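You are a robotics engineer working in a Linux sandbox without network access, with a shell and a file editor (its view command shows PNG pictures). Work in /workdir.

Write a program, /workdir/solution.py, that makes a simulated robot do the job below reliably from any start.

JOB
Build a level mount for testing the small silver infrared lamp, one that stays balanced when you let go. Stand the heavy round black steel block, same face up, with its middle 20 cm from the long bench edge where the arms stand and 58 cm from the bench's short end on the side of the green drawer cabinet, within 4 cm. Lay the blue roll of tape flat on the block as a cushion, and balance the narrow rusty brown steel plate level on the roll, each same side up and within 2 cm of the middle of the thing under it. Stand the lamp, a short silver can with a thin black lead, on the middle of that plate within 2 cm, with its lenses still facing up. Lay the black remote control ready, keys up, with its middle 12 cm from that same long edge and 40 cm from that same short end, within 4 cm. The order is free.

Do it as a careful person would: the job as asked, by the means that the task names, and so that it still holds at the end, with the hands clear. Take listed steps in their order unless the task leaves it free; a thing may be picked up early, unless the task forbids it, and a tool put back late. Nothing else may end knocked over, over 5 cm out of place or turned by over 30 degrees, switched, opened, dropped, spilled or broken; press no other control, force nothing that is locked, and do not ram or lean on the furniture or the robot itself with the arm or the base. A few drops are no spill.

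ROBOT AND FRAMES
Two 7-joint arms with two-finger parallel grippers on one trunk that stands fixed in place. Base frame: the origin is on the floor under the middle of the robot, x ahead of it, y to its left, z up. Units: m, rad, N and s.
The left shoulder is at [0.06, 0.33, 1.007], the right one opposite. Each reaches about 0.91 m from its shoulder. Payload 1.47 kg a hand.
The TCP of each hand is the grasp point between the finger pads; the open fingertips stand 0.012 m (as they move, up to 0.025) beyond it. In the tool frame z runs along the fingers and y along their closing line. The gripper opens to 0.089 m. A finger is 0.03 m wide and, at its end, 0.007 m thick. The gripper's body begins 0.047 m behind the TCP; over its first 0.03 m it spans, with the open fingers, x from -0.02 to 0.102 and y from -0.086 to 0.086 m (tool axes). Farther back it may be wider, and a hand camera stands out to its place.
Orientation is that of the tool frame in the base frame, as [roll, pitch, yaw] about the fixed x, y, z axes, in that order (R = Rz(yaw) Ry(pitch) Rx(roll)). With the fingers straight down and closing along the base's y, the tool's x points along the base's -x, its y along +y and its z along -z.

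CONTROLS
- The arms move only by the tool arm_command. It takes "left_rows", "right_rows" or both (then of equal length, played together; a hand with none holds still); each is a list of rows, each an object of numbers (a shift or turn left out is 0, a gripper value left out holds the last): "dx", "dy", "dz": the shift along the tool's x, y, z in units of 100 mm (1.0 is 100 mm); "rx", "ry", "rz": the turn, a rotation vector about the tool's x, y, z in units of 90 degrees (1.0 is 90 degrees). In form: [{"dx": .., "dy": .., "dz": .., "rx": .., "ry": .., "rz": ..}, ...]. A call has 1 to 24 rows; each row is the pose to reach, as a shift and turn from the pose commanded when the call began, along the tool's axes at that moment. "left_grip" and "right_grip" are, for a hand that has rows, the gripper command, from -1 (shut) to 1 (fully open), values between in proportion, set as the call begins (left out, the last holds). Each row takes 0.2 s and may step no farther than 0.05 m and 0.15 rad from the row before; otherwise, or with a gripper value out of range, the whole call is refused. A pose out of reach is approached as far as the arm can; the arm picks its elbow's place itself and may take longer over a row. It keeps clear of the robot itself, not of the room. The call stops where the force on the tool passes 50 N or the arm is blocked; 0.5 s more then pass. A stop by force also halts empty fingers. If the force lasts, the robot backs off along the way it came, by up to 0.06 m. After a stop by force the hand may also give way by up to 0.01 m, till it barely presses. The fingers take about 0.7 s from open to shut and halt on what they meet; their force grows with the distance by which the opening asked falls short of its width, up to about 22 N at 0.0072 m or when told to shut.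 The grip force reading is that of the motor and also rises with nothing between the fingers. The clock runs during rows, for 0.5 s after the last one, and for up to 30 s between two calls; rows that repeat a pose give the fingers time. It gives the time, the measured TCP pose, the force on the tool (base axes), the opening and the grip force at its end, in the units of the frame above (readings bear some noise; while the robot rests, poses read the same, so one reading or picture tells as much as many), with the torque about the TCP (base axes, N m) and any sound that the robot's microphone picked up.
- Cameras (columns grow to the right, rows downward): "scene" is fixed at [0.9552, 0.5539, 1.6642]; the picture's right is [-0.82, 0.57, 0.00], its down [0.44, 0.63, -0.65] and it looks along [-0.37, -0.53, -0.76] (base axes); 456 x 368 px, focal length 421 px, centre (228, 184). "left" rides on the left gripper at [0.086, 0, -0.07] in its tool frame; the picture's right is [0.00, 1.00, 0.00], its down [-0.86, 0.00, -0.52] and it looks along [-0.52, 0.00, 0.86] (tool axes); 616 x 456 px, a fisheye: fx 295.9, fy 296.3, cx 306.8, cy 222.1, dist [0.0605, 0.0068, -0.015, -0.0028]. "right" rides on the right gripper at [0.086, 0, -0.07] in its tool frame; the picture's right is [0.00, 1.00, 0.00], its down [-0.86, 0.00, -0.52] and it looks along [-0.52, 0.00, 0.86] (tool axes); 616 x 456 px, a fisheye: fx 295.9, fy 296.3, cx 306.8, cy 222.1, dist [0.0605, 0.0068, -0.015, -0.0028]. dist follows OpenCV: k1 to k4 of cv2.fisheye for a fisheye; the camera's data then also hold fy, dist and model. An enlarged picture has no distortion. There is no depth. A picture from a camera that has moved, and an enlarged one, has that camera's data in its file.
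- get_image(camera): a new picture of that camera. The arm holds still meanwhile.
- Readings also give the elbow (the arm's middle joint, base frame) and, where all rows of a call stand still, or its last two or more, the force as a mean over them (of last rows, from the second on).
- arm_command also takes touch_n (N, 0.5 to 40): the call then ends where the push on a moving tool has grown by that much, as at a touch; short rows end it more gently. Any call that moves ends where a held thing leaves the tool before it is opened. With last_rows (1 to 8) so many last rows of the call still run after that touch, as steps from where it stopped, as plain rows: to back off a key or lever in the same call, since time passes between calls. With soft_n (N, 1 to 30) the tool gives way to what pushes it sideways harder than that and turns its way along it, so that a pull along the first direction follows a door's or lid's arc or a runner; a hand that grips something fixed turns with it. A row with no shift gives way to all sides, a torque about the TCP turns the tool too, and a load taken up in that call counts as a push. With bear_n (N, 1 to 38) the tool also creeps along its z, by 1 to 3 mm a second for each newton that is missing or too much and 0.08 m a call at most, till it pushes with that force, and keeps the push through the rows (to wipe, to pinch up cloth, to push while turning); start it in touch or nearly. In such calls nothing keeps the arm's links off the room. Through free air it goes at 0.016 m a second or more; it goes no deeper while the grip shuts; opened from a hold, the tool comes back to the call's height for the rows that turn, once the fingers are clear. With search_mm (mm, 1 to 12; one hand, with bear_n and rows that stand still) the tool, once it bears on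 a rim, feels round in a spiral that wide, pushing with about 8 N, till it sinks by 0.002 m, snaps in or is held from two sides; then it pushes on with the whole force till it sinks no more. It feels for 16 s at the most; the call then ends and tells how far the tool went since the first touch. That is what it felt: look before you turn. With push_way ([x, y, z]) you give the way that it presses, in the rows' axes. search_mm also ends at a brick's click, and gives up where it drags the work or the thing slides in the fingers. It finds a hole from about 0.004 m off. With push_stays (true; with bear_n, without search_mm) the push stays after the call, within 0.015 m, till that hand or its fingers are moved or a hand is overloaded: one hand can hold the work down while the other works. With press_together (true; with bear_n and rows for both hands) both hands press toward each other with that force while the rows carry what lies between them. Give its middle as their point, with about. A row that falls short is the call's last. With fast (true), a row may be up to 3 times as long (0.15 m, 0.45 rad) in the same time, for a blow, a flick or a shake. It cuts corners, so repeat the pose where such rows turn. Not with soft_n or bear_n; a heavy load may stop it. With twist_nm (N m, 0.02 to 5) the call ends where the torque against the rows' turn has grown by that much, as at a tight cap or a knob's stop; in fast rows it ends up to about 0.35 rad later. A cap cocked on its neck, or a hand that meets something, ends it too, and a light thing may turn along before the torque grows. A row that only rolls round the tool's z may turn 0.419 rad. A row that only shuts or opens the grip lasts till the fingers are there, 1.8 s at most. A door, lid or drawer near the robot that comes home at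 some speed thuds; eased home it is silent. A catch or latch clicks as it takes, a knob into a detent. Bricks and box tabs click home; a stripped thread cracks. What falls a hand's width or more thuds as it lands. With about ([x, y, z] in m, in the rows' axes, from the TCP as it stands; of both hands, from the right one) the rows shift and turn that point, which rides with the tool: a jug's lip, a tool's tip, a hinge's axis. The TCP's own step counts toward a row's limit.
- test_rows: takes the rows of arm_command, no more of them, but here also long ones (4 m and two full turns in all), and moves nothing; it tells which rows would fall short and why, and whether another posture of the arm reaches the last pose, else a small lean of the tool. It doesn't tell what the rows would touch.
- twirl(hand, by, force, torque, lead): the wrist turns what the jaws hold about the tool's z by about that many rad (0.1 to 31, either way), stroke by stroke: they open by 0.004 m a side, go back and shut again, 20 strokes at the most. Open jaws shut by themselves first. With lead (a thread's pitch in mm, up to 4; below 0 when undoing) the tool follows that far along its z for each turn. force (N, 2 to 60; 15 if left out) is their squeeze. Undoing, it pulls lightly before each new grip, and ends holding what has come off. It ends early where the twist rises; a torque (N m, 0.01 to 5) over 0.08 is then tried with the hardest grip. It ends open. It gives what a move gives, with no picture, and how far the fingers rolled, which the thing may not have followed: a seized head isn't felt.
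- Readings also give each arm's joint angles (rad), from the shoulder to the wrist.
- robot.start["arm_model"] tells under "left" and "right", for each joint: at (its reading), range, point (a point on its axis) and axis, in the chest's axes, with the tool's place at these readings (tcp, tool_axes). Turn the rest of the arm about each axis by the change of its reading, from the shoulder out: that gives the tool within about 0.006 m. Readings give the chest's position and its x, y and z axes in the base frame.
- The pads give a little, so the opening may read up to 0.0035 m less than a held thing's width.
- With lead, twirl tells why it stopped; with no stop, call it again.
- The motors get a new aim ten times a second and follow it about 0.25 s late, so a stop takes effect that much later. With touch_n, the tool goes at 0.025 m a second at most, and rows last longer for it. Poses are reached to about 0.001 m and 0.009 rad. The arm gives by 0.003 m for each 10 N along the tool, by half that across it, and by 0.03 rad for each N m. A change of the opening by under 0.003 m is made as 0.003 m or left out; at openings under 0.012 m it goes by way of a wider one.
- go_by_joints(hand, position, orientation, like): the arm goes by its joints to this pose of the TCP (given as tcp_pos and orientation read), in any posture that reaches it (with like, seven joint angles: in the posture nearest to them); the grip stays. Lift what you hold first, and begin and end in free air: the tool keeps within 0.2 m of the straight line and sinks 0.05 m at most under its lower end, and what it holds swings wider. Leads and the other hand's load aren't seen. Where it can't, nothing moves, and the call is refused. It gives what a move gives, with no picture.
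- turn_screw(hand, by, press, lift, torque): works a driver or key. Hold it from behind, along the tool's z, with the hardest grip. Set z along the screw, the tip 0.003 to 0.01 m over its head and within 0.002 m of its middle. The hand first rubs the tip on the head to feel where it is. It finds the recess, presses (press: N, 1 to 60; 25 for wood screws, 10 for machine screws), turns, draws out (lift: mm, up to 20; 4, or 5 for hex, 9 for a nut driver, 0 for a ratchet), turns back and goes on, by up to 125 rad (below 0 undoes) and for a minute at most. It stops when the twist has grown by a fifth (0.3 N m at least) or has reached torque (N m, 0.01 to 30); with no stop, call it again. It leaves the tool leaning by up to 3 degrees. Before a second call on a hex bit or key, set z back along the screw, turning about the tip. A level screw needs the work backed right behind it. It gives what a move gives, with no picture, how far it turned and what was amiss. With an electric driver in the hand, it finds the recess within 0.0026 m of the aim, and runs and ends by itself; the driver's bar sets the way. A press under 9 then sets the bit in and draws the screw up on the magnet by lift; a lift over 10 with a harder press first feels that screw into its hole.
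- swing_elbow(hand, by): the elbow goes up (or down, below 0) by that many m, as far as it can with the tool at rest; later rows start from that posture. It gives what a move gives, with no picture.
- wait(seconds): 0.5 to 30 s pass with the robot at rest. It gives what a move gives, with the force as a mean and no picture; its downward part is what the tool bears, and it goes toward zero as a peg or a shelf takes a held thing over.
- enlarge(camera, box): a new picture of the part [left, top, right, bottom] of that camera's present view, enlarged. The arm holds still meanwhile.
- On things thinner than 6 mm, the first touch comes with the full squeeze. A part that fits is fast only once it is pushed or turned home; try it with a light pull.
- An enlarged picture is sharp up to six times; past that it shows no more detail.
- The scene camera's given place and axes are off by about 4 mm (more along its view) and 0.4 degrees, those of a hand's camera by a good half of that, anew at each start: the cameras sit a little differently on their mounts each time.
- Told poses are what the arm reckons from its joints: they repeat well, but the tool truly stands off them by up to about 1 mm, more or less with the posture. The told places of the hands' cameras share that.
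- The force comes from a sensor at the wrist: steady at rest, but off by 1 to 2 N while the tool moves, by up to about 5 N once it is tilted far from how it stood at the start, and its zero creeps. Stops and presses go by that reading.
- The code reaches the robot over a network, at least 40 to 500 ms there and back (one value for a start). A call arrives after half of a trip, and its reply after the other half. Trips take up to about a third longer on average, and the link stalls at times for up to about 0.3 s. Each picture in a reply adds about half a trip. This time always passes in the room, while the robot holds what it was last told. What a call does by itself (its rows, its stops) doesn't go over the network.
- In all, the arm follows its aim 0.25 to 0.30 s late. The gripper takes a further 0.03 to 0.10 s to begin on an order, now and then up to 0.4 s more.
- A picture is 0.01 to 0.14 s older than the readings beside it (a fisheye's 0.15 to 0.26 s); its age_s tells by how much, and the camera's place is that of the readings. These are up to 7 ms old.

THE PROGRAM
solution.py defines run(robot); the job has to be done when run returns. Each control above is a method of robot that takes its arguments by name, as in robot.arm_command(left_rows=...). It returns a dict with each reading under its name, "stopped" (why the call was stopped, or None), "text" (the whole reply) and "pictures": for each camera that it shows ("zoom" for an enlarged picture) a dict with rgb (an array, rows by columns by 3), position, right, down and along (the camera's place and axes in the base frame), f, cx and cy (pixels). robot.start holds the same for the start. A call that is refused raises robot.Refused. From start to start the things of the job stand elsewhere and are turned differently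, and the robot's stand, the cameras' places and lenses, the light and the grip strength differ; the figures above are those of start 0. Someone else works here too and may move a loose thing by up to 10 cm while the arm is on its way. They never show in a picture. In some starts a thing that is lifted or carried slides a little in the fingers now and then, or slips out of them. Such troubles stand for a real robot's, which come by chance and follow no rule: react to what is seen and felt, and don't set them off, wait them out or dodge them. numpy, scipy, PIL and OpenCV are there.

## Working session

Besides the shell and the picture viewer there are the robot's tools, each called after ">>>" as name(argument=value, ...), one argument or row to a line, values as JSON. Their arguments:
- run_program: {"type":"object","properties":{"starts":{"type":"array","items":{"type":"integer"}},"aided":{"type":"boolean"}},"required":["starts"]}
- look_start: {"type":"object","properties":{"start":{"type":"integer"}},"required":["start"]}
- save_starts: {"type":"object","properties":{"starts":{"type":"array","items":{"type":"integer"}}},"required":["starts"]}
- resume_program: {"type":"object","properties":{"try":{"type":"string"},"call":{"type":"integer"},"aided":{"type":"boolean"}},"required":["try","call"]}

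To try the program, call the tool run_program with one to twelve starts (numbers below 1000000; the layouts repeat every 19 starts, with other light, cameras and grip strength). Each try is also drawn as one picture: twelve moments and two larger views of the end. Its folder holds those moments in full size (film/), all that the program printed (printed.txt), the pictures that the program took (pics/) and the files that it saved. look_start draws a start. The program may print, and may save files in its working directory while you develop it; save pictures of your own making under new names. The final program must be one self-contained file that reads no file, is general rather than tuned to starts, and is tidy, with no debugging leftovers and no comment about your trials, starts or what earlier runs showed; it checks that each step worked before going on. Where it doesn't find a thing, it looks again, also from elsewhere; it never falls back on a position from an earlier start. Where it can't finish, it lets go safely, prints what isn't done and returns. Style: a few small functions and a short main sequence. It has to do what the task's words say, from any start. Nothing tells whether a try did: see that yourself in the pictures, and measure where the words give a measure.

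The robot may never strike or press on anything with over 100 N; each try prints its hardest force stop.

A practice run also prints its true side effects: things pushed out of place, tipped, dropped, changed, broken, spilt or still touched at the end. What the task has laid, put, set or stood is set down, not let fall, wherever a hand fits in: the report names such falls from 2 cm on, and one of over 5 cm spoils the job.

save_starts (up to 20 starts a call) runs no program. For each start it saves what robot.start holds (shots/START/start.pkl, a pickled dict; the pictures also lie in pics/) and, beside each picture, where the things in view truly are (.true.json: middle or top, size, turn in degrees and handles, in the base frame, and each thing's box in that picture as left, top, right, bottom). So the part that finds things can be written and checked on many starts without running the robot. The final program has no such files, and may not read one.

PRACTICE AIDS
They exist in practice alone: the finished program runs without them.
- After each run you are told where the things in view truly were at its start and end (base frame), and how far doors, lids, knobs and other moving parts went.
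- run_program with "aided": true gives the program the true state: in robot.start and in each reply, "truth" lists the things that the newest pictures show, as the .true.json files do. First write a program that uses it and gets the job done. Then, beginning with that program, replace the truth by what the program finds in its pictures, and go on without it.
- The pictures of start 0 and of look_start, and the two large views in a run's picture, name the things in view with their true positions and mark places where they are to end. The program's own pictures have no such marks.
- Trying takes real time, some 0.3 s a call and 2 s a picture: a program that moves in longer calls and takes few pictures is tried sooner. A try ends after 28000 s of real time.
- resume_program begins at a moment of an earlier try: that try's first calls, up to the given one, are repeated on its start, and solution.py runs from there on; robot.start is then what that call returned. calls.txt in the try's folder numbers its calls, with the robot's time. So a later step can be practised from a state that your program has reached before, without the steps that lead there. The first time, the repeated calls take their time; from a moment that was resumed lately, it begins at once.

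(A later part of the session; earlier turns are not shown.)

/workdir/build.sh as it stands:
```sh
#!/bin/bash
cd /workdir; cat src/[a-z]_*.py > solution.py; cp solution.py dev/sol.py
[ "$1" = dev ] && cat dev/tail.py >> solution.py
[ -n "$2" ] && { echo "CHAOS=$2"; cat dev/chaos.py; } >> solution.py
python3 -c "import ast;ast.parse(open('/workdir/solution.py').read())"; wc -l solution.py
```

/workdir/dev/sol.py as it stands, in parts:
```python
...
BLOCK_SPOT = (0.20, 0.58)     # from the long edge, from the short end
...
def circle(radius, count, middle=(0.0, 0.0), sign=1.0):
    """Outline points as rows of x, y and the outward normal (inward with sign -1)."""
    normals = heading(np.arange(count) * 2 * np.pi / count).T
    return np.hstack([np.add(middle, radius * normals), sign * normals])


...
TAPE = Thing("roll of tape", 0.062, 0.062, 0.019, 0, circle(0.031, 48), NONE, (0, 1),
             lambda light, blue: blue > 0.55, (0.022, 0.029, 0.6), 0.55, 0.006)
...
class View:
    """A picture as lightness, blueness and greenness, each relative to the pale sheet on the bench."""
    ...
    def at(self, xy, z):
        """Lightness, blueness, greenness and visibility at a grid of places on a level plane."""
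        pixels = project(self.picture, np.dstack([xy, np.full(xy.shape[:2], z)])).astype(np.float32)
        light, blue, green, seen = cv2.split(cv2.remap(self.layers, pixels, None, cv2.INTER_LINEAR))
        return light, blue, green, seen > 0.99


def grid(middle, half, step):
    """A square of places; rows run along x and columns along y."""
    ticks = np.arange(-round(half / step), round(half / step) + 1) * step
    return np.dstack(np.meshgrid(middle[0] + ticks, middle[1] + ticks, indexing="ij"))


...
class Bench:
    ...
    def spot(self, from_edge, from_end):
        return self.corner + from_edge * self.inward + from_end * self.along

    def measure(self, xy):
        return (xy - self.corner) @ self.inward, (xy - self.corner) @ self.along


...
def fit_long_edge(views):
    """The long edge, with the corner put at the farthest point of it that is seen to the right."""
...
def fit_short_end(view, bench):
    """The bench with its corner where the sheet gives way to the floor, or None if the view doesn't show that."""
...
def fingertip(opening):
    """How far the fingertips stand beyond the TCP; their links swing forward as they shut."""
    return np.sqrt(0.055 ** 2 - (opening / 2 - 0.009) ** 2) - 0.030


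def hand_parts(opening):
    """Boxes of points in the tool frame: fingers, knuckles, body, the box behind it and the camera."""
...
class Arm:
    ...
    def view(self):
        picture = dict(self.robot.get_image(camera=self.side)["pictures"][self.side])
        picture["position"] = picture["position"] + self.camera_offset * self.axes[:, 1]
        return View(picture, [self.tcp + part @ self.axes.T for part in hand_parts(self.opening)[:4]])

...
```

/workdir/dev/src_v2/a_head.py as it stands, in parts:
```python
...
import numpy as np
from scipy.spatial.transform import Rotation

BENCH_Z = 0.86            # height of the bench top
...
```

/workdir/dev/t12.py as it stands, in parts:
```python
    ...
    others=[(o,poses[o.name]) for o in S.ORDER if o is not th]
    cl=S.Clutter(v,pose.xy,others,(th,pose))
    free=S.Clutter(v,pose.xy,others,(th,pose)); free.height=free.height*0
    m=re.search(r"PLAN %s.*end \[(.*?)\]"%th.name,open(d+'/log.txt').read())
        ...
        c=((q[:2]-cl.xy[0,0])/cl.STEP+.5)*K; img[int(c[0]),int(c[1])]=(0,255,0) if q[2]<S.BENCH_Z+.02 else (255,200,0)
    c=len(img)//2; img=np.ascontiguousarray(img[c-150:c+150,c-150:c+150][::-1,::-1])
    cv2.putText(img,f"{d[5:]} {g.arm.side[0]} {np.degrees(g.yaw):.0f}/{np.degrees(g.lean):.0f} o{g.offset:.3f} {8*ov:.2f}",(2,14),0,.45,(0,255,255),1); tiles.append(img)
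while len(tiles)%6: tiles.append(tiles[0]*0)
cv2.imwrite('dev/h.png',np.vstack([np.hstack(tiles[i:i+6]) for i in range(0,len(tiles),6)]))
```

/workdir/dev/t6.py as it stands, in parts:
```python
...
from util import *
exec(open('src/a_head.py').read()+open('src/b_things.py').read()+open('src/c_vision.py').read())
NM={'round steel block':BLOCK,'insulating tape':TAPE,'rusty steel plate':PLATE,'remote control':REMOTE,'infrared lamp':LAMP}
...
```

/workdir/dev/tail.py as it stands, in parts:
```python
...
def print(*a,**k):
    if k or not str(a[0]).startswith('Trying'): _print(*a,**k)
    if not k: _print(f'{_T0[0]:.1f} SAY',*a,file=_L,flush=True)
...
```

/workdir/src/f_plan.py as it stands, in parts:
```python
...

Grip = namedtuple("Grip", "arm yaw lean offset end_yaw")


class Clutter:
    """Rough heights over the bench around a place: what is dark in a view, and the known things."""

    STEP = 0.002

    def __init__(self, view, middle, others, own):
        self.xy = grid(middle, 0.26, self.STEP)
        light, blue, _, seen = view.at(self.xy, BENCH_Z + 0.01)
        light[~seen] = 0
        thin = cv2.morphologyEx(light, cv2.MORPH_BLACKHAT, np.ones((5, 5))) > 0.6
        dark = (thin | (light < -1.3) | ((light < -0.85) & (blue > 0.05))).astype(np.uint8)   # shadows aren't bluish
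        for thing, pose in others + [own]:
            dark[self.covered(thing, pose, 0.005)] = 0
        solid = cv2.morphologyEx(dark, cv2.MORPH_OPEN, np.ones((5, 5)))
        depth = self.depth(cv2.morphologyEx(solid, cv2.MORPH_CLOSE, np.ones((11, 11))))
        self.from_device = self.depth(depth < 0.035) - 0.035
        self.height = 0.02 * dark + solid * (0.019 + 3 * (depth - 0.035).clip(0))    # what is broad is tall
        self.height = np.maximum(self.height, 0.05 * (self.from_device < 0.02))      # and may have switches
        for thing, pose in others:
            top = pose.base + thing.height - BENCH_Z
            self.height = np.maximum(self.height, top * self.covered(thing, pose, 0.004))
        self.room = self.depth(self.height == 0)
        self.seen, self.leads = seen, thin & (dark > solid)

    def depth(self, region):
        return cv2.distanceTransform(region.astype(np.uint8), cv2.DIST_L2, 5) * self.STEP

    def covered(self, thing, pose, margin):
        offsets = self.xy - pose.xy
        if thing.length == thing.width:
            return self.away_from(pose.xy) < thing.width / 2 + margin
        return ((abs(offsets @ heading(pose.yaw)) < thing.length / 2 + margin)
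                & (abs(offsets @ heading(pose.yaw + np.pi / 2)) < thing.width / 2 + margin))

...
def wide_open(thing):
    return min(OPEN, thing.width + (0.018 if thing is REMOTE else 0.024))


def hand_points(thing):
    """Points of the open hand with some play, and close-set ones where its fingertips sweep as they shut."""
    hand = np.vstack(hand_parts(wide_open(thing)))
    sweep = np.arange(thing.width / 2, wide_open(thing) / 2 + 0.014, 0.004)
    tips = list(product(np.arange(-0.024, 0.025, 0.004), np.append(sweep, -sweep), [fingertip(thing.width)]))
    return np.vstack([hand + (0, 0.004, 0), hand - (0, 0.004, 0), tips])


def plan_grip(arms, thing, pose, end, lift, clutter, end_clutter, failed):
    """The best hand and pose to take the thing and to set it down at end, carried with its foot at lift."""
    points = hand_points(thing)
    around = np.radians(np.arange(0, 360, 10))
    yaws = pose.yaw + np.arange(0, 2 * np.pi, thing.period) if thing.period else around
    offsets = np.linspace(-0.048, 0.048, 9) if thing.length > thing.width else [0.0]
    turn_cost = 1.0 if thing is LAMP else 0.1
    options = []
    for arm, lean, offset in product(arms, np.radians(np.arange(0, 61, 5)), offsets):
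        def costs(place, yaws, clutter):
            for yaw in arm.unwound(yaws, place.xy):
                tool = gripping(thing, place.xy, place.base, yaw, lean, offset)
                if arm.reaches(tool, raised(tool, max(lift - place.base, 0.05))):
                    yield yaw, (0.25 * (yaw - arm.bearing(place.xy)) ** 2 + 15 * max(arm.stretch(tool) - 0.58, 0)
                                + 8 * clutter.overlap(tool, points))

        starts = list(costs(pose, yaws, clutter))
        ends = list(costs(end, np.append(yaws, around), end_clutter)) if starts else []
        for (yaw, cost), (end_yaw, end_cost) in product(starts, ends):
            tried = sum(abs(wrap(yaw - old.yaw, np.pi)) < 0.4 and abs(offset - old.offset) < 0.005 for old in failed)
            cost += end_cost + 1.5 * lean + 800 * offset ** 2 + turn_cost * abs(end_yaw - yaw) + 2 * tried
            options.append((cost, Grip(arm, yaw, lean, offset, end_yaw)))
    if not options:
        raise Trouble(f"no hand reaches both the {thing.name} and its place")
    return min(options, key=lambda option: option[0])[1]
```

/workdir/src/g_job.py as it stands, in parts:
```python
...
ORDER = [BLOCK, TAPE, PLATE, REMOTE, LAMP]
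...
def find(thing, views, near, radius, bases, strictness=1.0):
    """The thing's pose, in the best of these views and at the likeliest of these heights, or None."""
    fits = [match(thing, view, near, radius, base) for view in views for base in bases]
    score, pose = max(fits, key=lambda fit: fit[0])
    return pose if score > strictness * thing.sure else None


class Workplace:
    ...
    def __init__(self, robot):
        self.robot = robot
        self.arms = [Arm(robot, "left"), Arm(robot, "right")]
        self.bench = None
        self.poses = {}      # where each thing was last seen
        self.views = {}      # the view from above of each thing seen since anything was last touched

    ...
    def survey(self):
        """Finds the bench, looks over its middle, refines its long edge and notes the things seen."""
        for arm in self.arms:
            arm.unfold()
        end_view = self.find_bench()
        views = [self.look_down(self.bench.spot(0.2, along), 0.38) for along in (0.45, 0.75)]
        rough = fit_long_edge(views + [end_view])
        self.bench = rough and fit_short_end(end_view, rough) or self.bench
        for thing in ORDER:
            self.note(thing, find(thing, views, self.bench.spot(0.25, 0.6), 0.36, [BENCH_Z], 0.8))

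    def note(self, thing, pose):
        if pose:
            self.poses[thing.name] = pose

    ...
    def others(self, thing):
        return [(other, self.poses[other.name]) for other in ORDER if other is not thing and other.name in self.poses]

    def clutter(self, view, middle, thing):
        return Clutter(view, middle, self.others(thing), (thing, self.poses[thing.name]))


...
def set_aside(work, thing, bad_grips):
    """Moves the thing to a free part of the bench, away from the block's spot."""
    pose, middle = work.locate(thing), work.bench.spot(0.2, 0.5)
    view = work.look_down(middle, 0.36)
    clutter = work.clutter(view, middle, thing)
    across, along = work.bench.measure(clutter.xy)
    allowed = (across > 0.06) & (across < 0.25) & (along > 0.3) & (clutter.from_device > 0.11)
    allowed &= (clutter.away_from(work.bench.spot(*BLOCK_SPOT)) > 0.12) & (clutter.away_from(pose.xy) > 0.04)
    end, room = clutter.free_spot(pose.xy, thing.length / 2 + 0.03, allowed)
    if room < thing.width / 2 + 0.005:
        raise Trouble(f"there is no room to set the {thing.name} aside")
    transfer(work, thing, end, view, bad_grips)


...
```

View /workdir/dev/h.png

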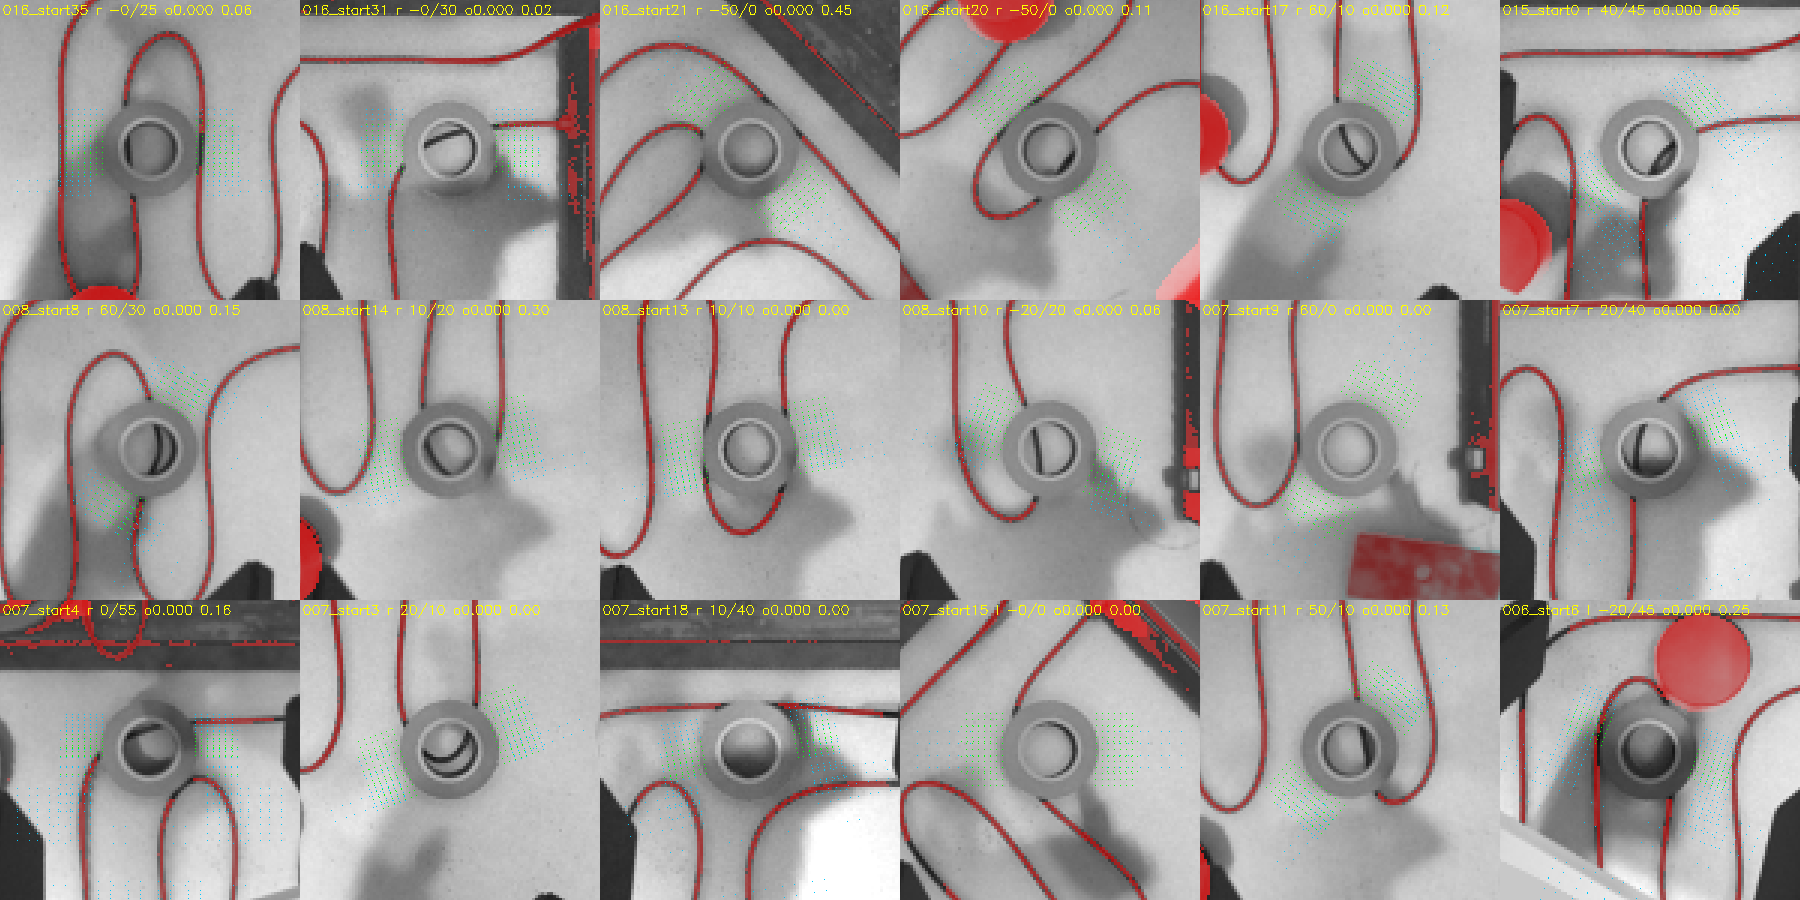

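```bash
cd /workdir && python3 - <<'E'
p='src/f_plan.py'; s=open(p).read()
a=s.index("class Clutter:"); b=s.index("    def covered(self")
s=s[:a]+'''def depth(region):
    """How far each cell of a grid of places lies inside the region."""
    return cv2.distanceTransform(region.astype(np.uint8), cv2.DIST_L2, 5) * CELL


def find_devices(view, bench):
    """Places that are covered by broad, dark grey things on the bench."""
    xy = grid(bench.spot(0.3, 0.45), 0.3, CELL)
    light, blue, _, seen = view.at(xy, BENCH_Z)
    grey = seen & (bench.measure(xy)[0] > 0) & ((light < -1.3) | ((light < -0.85) & (blue > 0.05)))
    grey = cv2.morphologyEx(grey.astype(np.uint8), cv2.MORPH_CLOSE, np.ones((9, 9)))
    return xy[(depth(depth(grey) < 0.045) < 0.065) & (grey > 0)]


class Clutter:
    """Rough heights over the bench around a place: what is dark in a view, the devices and the known things."""

    def __init__(self, view, middle, devices, others, own):
        self.xy = grid(middle, 0.26, CELL)
        light, _, _, seen = view.at(self.xy, BENCH_Z + 0.01)
        light[~seen] = 0
        thin = cv2.morphologyEx(light, cv2.MORPH_BLACKHAT, np.ones((5, 5))) > 0.6
        dark = (thin | (light < -1.3)).astype(np.uint8)
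        dark[self.covered(*own, 0.005)] = 0
        solid = cv2.morphologyEx(dark, cv2.MORPH_OPEN, np.ones((5, 5)))
        self.from_device = KDTree(devices).query(self.xy, distance_upper_bound=0.12)[0]
        self.height = np.maximum(0.02 * dark + 0.019 * solid, 0.06 * (self.from_device < 0.02))
        for thing, pose in others:
            top = pose.base + thing.height - BENCH_Z
            self.height = np.maximum(self.height, top * self.covered(thing, pose, 0.002))
        self.room = depth(self.height == 0)
        self.seen, self.leads = seen, thin & (dark > solid)

'''+s[b:]
s=s.replace("self.STEP","CELL")
s=s.replace('''Grip = namedtuple("Grip", "arm yaw lean offset end_yaw")
''','''Grip = namedtuple("Grip", "arm yaw lean offset end_yaw")
CELL = 0.002      # the spacing of the maps of the bench
''')
open(p,'w').write(s)
p='src/a_head.py'; s=open(p).read()
s=s.replace("from scipy.spatial.transform","from scipy.spatial import KDTree\nfrom scipy.spatial.transform")
open(p,'w').write(s)
p='src/g_job.py'; s=open(p).read()
s=s.replace("""        self.bench = None
""","""        self.bench = self.devices = None
""")
s=s.replace("""        for thing in ORDER:
            self.note(thing, find(thing, views,""","""        self.devices = find_devices(views[0], self.bench)
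        for thing in ORDER:
            self.note(thing, find(thing, views,""")
s=s.replace("Clutter(view, middle, self.others(thing),","Clutter(view, middle, self.devices, self.others(thing),")
s=s.replace("clutter.from_device > 0.11","clutter.from_device > 0.1")
open(p,'w').write(s)
s=open('dev/t12.py').read()
s=s.replace("cl=S.Clutter(v,pose.xy,others,(th,pose))","""VV=[S.View(*V[k][:2]) for k in range(2,9) if 'dist' in V[k][0] and V[k][0]['position'][2]>1.2]; ev=[w for w in VV if w.picture['position'][2]>1.26 ][-1]; sv=[w for w in VV if 1.22<w.picture['position'][2]<1.26][:2]
    bench=S.fit_short_end(ev,S.fit_long_edge(sv+[ev])); dv=S.find_devices(sv[0],bench)
    cl=S.Clutter(v,pose.xy,dv,others,(th,pose))""").replace("free=S.Clutter(v,pose.xy,others","free=S.Clutter(v,pose.xy,dv,others").replace("cl.STEP","S.CELL").replace("c-150:c+150,c-150:c+150","c-150:c+150,c-150:c+150").replace("K=3;","K=int(sys.argv[2]);")
open('dev/t12.py','w').write(s)
E
./build.sh dev; time python3 dev/t12.py tape 2; python3 -c "
from scipy.spatial import KDTree; import numpy as np
print(KDTree(np.zeros((0,2))).query(np.zeros((2,2,2)),distance_upper_bound=.1)[0])"
```

```text
930 solution.py
[[inf inf]
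 [inf inf]]
real	0m13.077s
user	0m12.219s
sys	0m0.716s
```

View /workdir/dev/h.png

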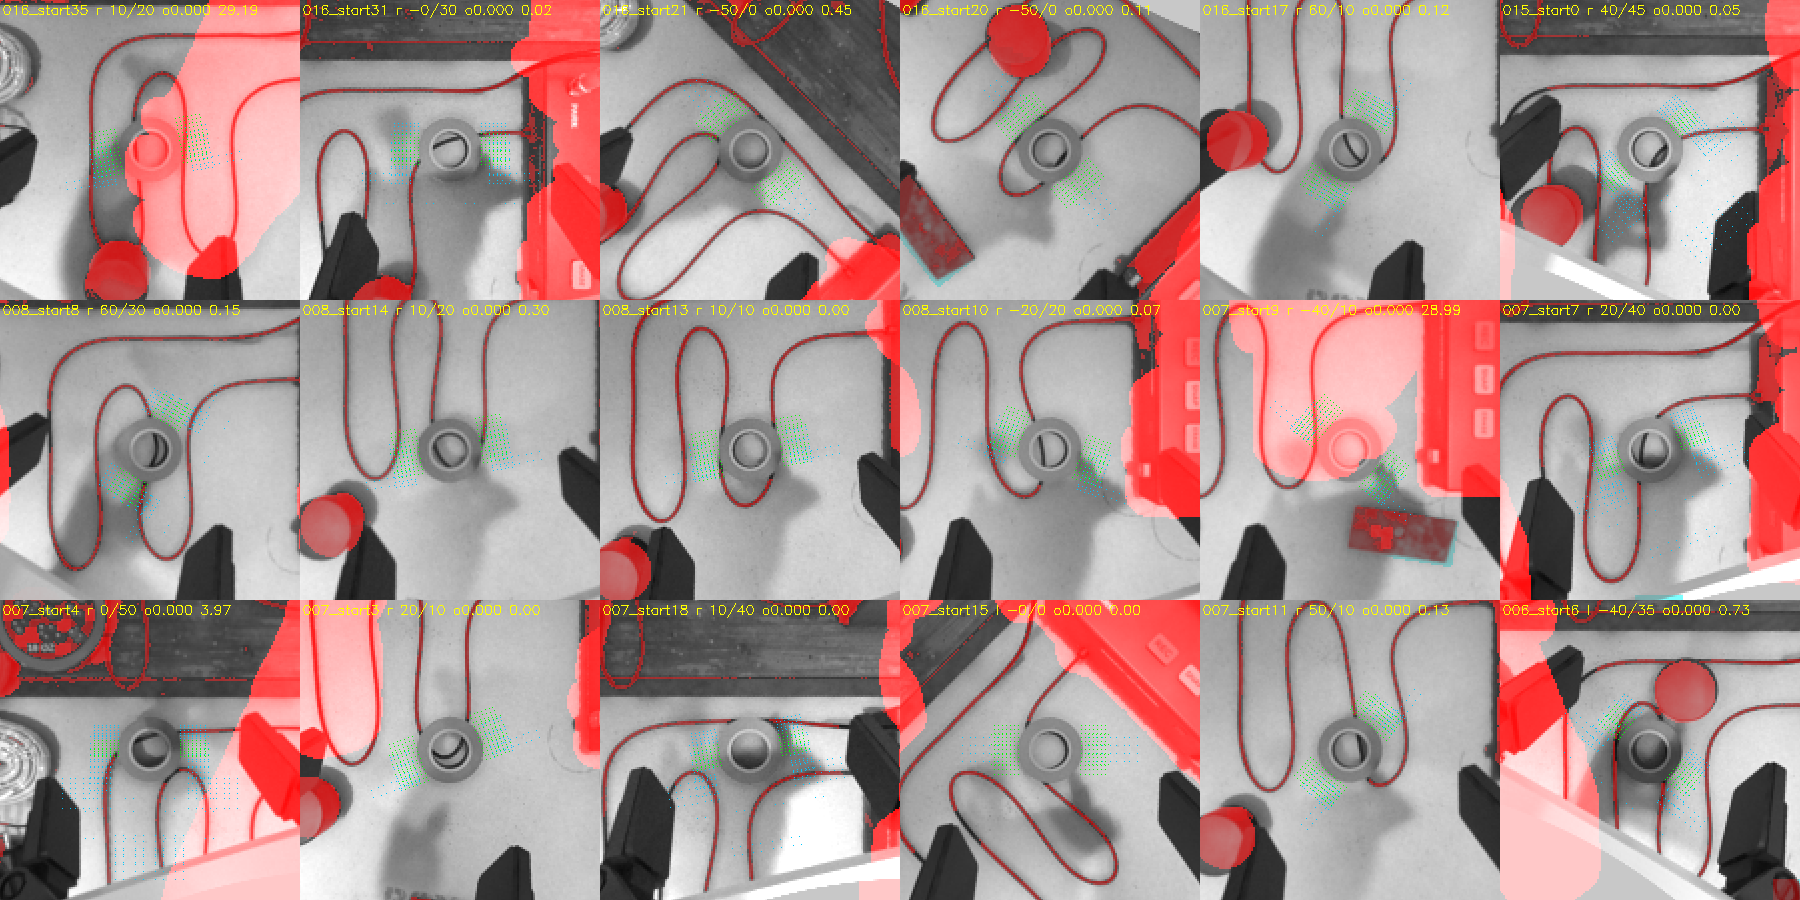

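```bash
cd /workdir && python3 - <<'E'
s=open('dev/t12.py').read()
a=s.index("VV=["); b=s.index("\n",a)
s=s[:a]+"ev=S.View(*V[5][:2]); sv=[S.View(*V[k][:2]) for k in (6,7)]"+s[b:]
open('dev/t12.py','w').write(s)
E
python3 dev/t12.py tape 2; cp dev/h.png dev/h1.png; python3 dev/t12.py remote 2; python3 -c "
import cv2,numpy as np
a=cv2.imread('dev/h1.png');b=cv2.imread('dev/h.png');cv2.imwrite('dev/h2.png',cv2.resize(np.vstack([a,b[:600]]),None,fx=.85,fy=.85,interpolation=cv2.INTER_AREA))"
```

```text
Traceback (most recent call last):
  File "/workdir/dev/t12.py", line 8, in <module>
    th={t.name.split()[-1]:t for t in S.ORDER}[sys.argv[1]]
       ~~~~~~~~~~~~~~~~~~~~~~~~~~~~~~~~~~~~~~~^^^^^^^^^^^^^
KeyError: 'remote'
```

View /workdir/dev/h2.png

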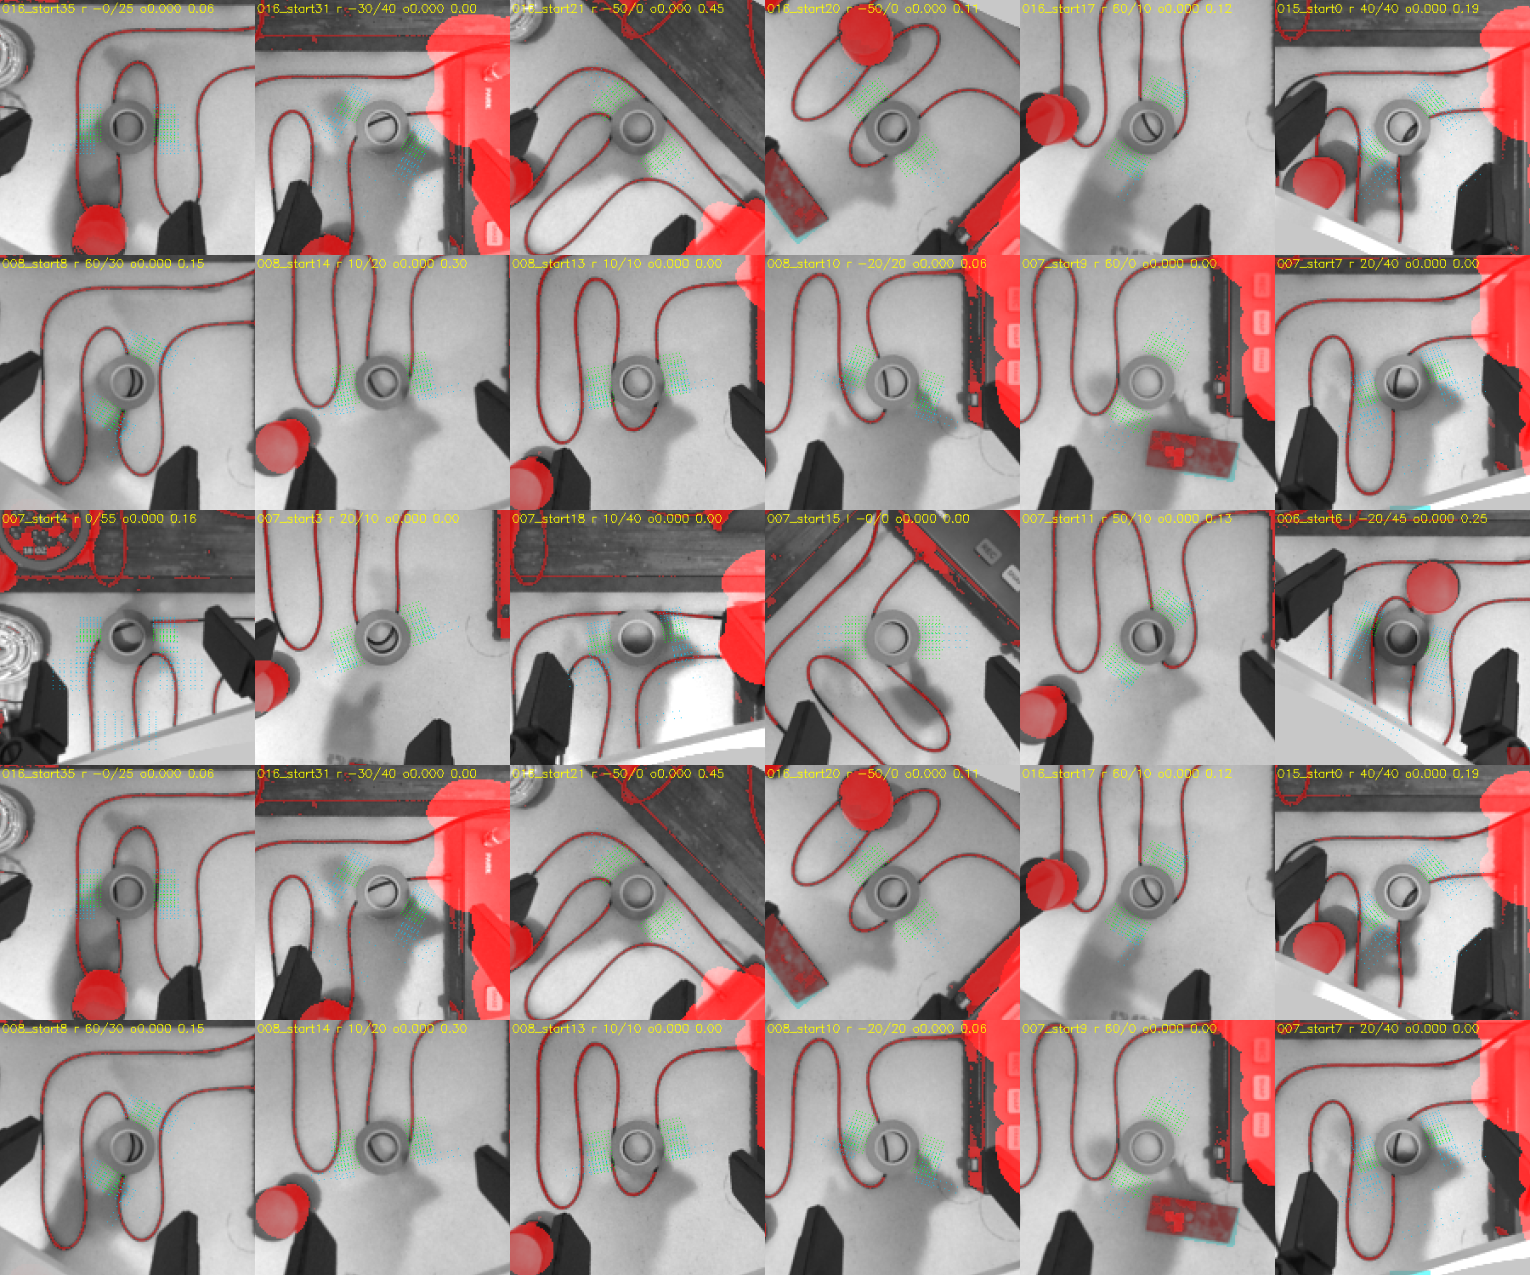

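```bash
cd /workdir && python3 - <<'E'
p='src/f_plan.py'; s=open(p).read()
a=s.index("def find_devices"); b=s.index("class Clutter:")
s=s[:a]+'''def find_devices(view, bench):
    """Places that are covered by big, dark grey things on the bench."""
    xy = grid(bench.spot(0.25, 0.4), 0.35, CELL)
    light, blue, _, seen = view.at(xy, BENCH_Z)
    on_sheet = seen & (abs(bench.measure(xy)[0] - 0.25) < 0.24) & (bench.measure(xy)[1] > 0.02)
    grey = on_sheet & (light < -0.85) & ((blue > 0) | (light < -1.3))
    grey = cv2.morphologyEx(grey.astype(np.uint8), cv2.MORPH_OPEN, np.ones((5, 5)))
    covered = np.zeros_like(grey)
    for outline in cv2.findContours(grey, cv2.RETR_EXTERNAL, cv2.CHAIN_APPROX_SIMPLE)[0]:
        if cv2.contourArea(outline) * CELL ** 2 > 0.01:
            cv2.fillConvexPoly(covered, cv2.convexHull(outline), 1)
    return xy[covered > 0]


'''+s[b:]
open(p,'w').write(s)
E
./build.sh dev
cat > dev/t13.py <<'E'
import sys,pickle,numpy as np,glob,cv2
sys.path.insert(0,'dev'); import sol as S
from scipy.spatial import KDTree
tiles=[]; seen=set()
for d in sorted(glob.glob('runs/0*'),reverse=True):
    lay=int(d.split('start')[1])
    if lay in seen: continue
    try: V=pickle.load(open(d+'/views.pkl','rb'))
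    except Exception: continue
    seen.add(lay)
    ev=S.View(*V[5][:2]); sv=[S.View(*V[k][:2]) for k in (6,7)]
    bench=S.fit_short_end(ev,S.fit_long_edge(sv+[ev]))
    u=np.arange(0.55,0,-0.0025); w=np.arange(0.8,0.05,-0.0025)
    xy=bench.spot(u[:,None,None],w[:,None])
    l1=sv[0].at(xy,.86); l0=ev.at(xy,.86); light=np.where(l1[3],l1[0],l0[0])
    img=np.dstack([np.clip(np.exp(light)*200,0,255)]*3)
    for ch,v in ((2,sv[0]),(0,ev)):
        dv=S.find_devices(v,bench); m=KDTree(dv).query(xy,distance_upper_bound=.01)[0]<0.003
        img[...,ch][m]=220
    img=np.ascontiguousarray(img.astype(np.uint8))
    cv2.circle(img,(int((0.8-.307)/.0025),int((.55-.285)/.0025)),3,(0,255,0),-1)
    cv2.putText(img,d[5:],(2,14),0,.45,(0,255,255),1); tiles.append(img)
tiles=tiles[:24]
while len(tiles)%5: tiles.append(tiles[0]*0)
cv2.imwrite('dev/h.png',np.vstack([np.hstack(tiles[i:i+5]) for i in range(0,len(tiles),5)]))
E
python3 dev/t13.py
```

```text
935 solution.py
```

View /workdir/dev/h.png

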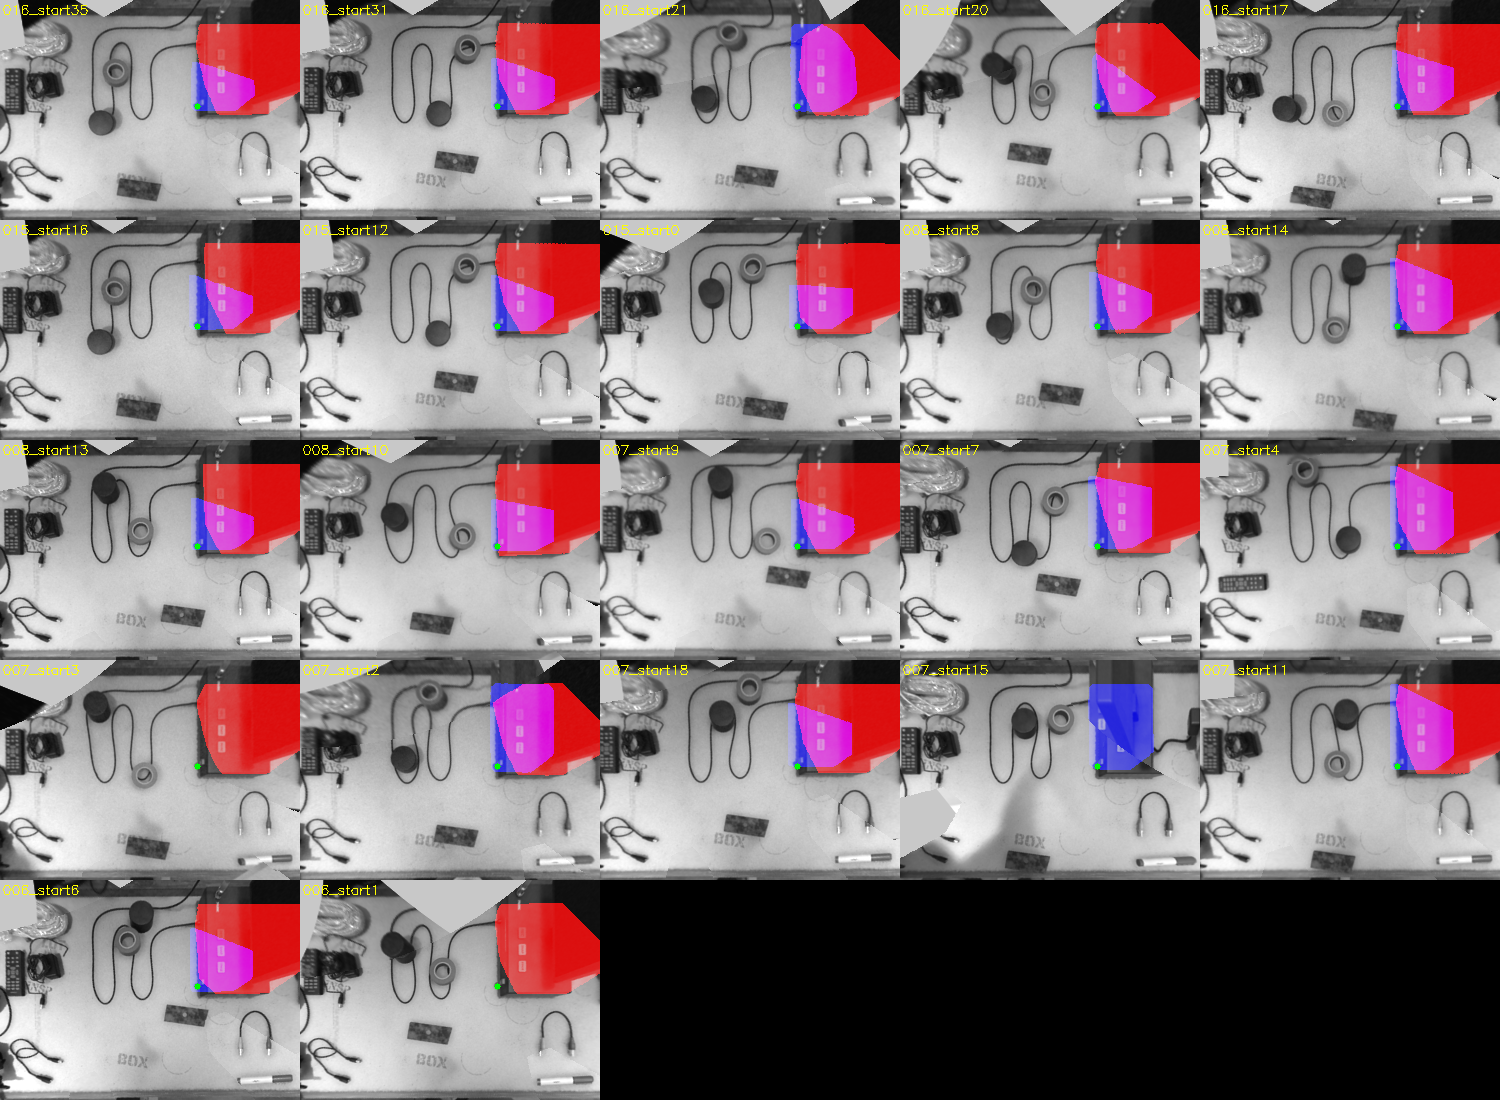

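```bash
cd /workdir && python3 - <<'E'
p='src/f_plan.py'; s=open(p).read()
a=s.index("def depth"); b=s.index("class Clutter:")
s=s[:a]+'''def find_devices(views, bench):
    """Places that are covered by big, dark grey things between the short end and the block's spot."""
    xy = bench.spot(np.arange(0.01, 0.49, CELL)[:, None, None], np.arange(0.02, BLOCK_SPOT[1], CELL)[:, None])
    covered = np.zeros(xy.shape[:2], bool)
    for view in views:
        light, blue, _, seen = view.at(xy, BENCH_Z)
        grey = (seen & (light < -0.85) & ((blue > 0) | (light < -1.3))).astype(np.uint8)
        blobs = cv2.connectedComponentsWithStats(cv2.morphologyEx(grey, cv2.MORPH_OPEN, np.ones((5, 5))))[2][1:]
        for left, top, columns, rows, cells in blobs:
            covered[top:top + rows, left:left + columns] |= cells * CELL ** 2 > 0.01
    return xy[covered]


'''+s[b:]
s=s.replace("self.room = depth(self.height == 0)","self.room = cv2.distanceTransform((self.height == 0).astype(np.uint8), cv2.DIST_L2, 5) * CELL")
s=s.replace("""        self.height = np.maximum(0.02 * dark + 0.019 * solid, 0.06 * (self.from_device < 0.02))
""","""        self.height = np.maximum(0.02 * dark + 0.019 * solid, 0.05 * (self.from_device < 0.015))   # mind switches
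""")
open(p,'w').write(s)
p='src/g_job.py'; s=open(p).read()
s=s.replace("find_devices(views[0], self.bench)","find_devices([end_view, views[0]], self.bench)")
open(p,'w').write(s)
s=open('dev/t12.py').read().replace("S.find_devices(sv[0],bench)","S.find_devices([ev,sv[0]],bench)"); open('dev/t12.py','w').write(s)
s=open('dev/t13.py').read().replace("S.find_devices(v,bench)","S.find_devices([v],bench)"); open('dev/t13.py','w').write(s)
E
./build.sh dev; python3 dev/t13.py; cp dev/h.png dev/h1.png; python3 dev/t12.py control 3; python3 -c "
import cv2,numpy as np
a=cv2.imread('dev/h1.png');b=cv2.imread('dev/h.png');cv2.imwrite('dev/h1.png',cv2.resize(a,None,fx=.6,fy=.6,interpolation=cv2.INTER_AREA))"
```

```text
929 solution.py
```

View /workdir/dev/h1.png

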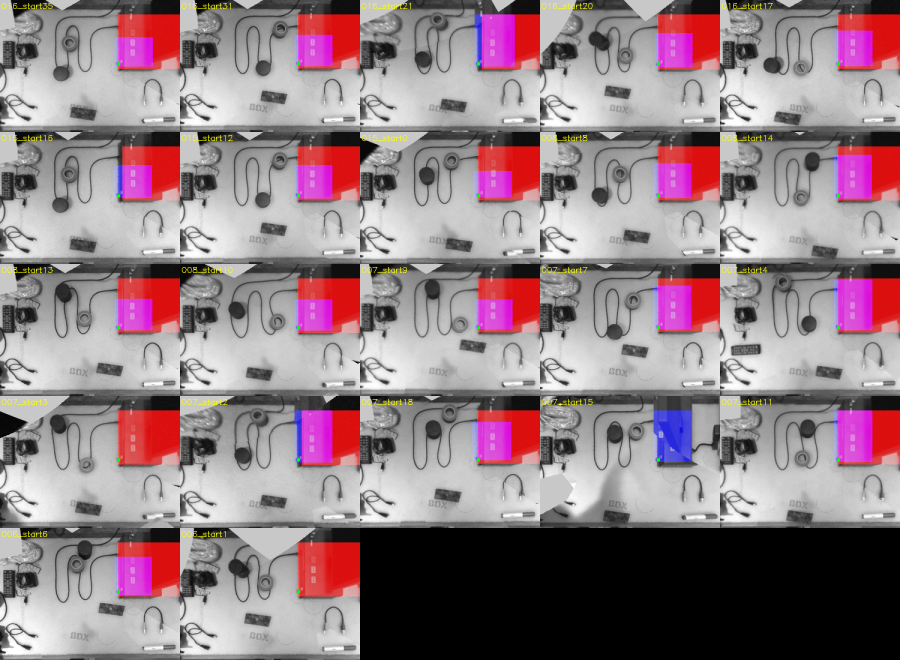

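View /workdir/dev/h.png

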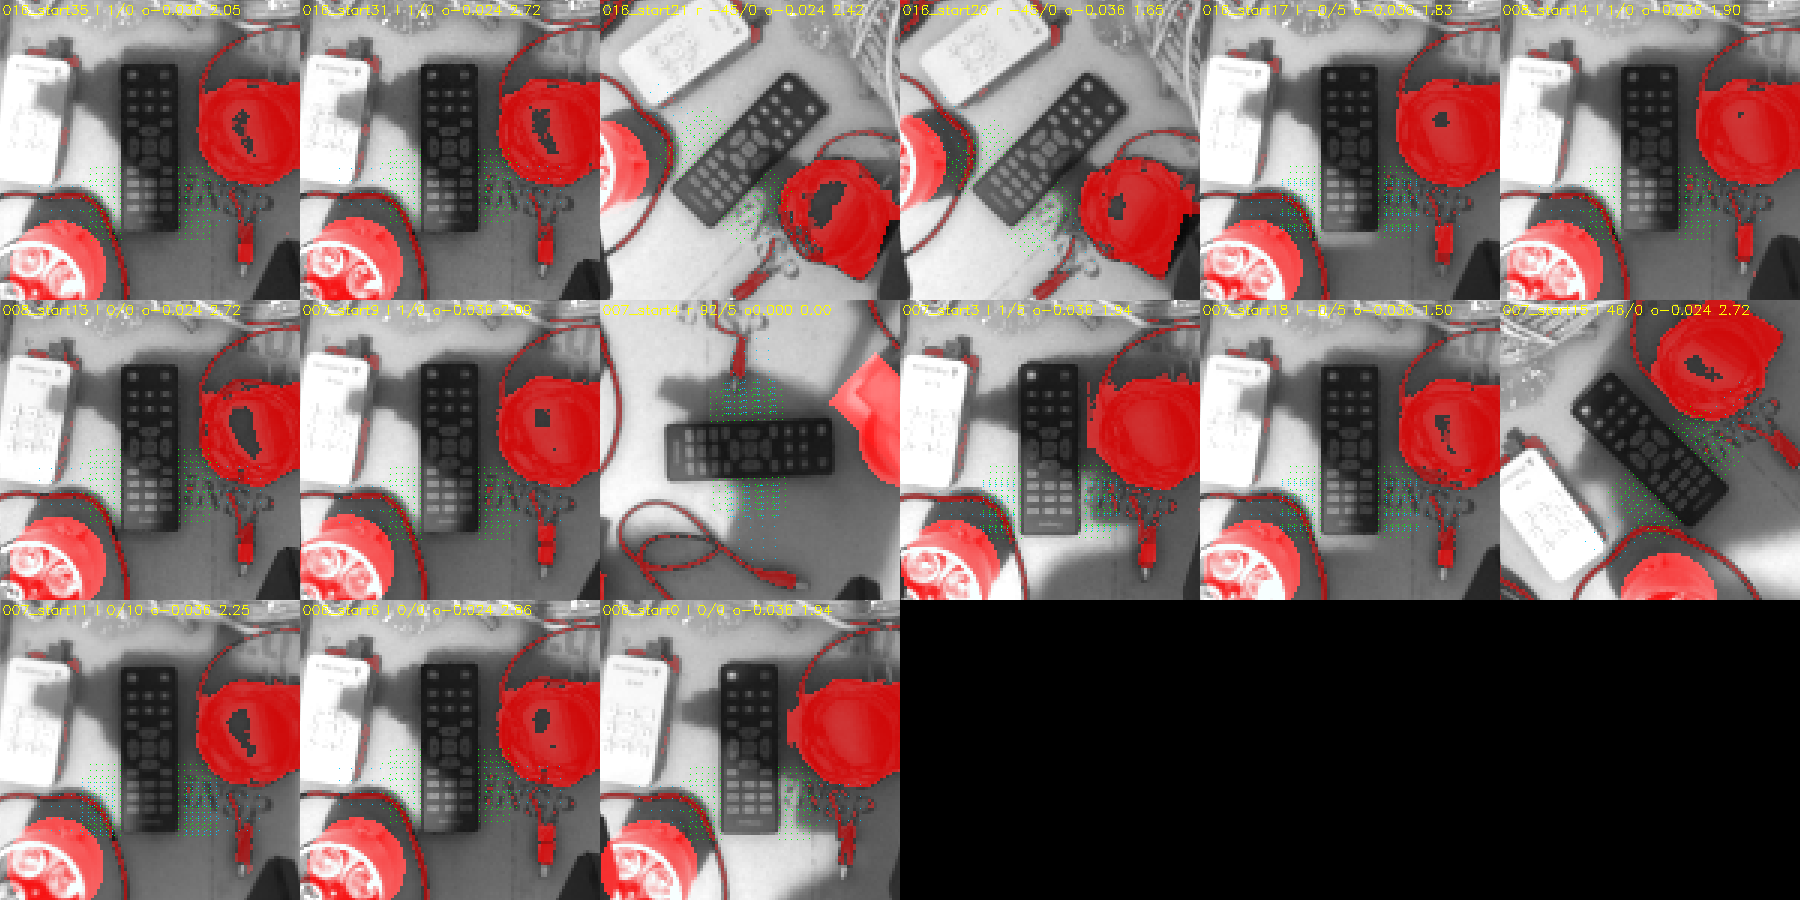

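```bash
cd /workdir && python3 - <<'E'
p='src/f_plan.py'; s=open(p).read()
a=s.index("def hand_points"); b=s.index("def plan_grip")
s=s[:a]+'''def hand_points(thing):
    """Points of the open hand, with some play."""
    hand = np.vstack(hand_parts(wide_open(thing)))
    points = [hand + (0, 0.004, 0), hand - (0, 0.004, 0)]
    if thing is TAPE:      # a lead that the shutting fingertips brush would toss the light roll
        sweep = np.arange(thing.width / 2, wide_open(thing) / 2 + 0.014, 0.004)
        points += list(product(np.arange(-0.024, 0.025, 0.004), np.append(sweep, -sweep), [fingertip(thing.width)]))
    return np.vstack(points)


'''+s[b:]
open(p,'w').write(s)
E
./build.sh dev; sed -i 's/^while len(tiles)%6/print(info)\nwhile len(tiles)%6/; s/^tiles=\[\]; seen=set()/tiles=[]; seen=set(); info=[]/; s/; tiles.append(img)$/; tiles.append(img); info.append(f"{d[14:]}:{np.degrees(g.yaw):.0f}\/{np.degrees(g.lean):.0f}\/{g.offset:.3f}")/' dev/t12.py; for t in control plate block lamp; do python3 dev/t12.py $t 2; done
```

```text
931 solution.py
['35:1/5/-0.024', '31:1/5/-0.024', '21:-45/0/-0.024', '20:-45/0/-0.024', '17:-0/10/-0.024', '14:1/15/-0.024', '13:0/0/-0.024', '9:1/0/-0.024', '4:-88/15/-0.012', '3:1/0/-0.024', '18:-0/15/-0.024', '15:46/0/-0.024', '11:0/10/-0.024', '6:0/5/-0.024', '0:0/5/-0.024']
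['35:81/0/0.000', '31:80/0/0.000', '21:36/0/0.000', '20:36/0/0.000', '17:80/10/0.012', '8:81/0/0.000', '14:-100/5/0.000', '13:81/0/0.000', '10:-98/0/0.000', '9:80/0/0.000', '7:80/20/-0.012', '4:81/0/-0.012', '3:-99/0/0.000', '18:81/5/-0.012', '15:-54/0/0.024', '11:81/0/-0.012', '6:81/0/0.024', '0:-100/0/0.000']
['35:30/0/0.000', '31:10/0/0.000', '21:-20/0/0.000', '20:-20/0/0.000', '17:-30/15/0.000', '0:-10/30/0.000', '8:-30/10/0.000', '14:20/40/0.000', '13:20/40/0.000', '10:-30/30/0.000', '9:20/35/0.000', '7:30/25/0.000', '4:30/10/0.000', '3:-20/30/0.000', '18:20/40/0.000', '15:30/0/0.000', '11:10/35/0.000', '6:20/40/0.000']
['35:-30/0/0.000', '21:15/0/0.000', '20:14/5/0.000', '17:-31/0/0.000', '14:-31/0/0.000', '13:-29/0/0.000', '12:-32/0/0.000', '9:-30/0/0.000', '4:-28/10/0.000', '3:-30/0/0.000', '18:-32/5/0.000', '15:15/0/0.000', '11:-27/5/0.000', '6:-28/0/0.000', '0:-30/0/0.000']
```

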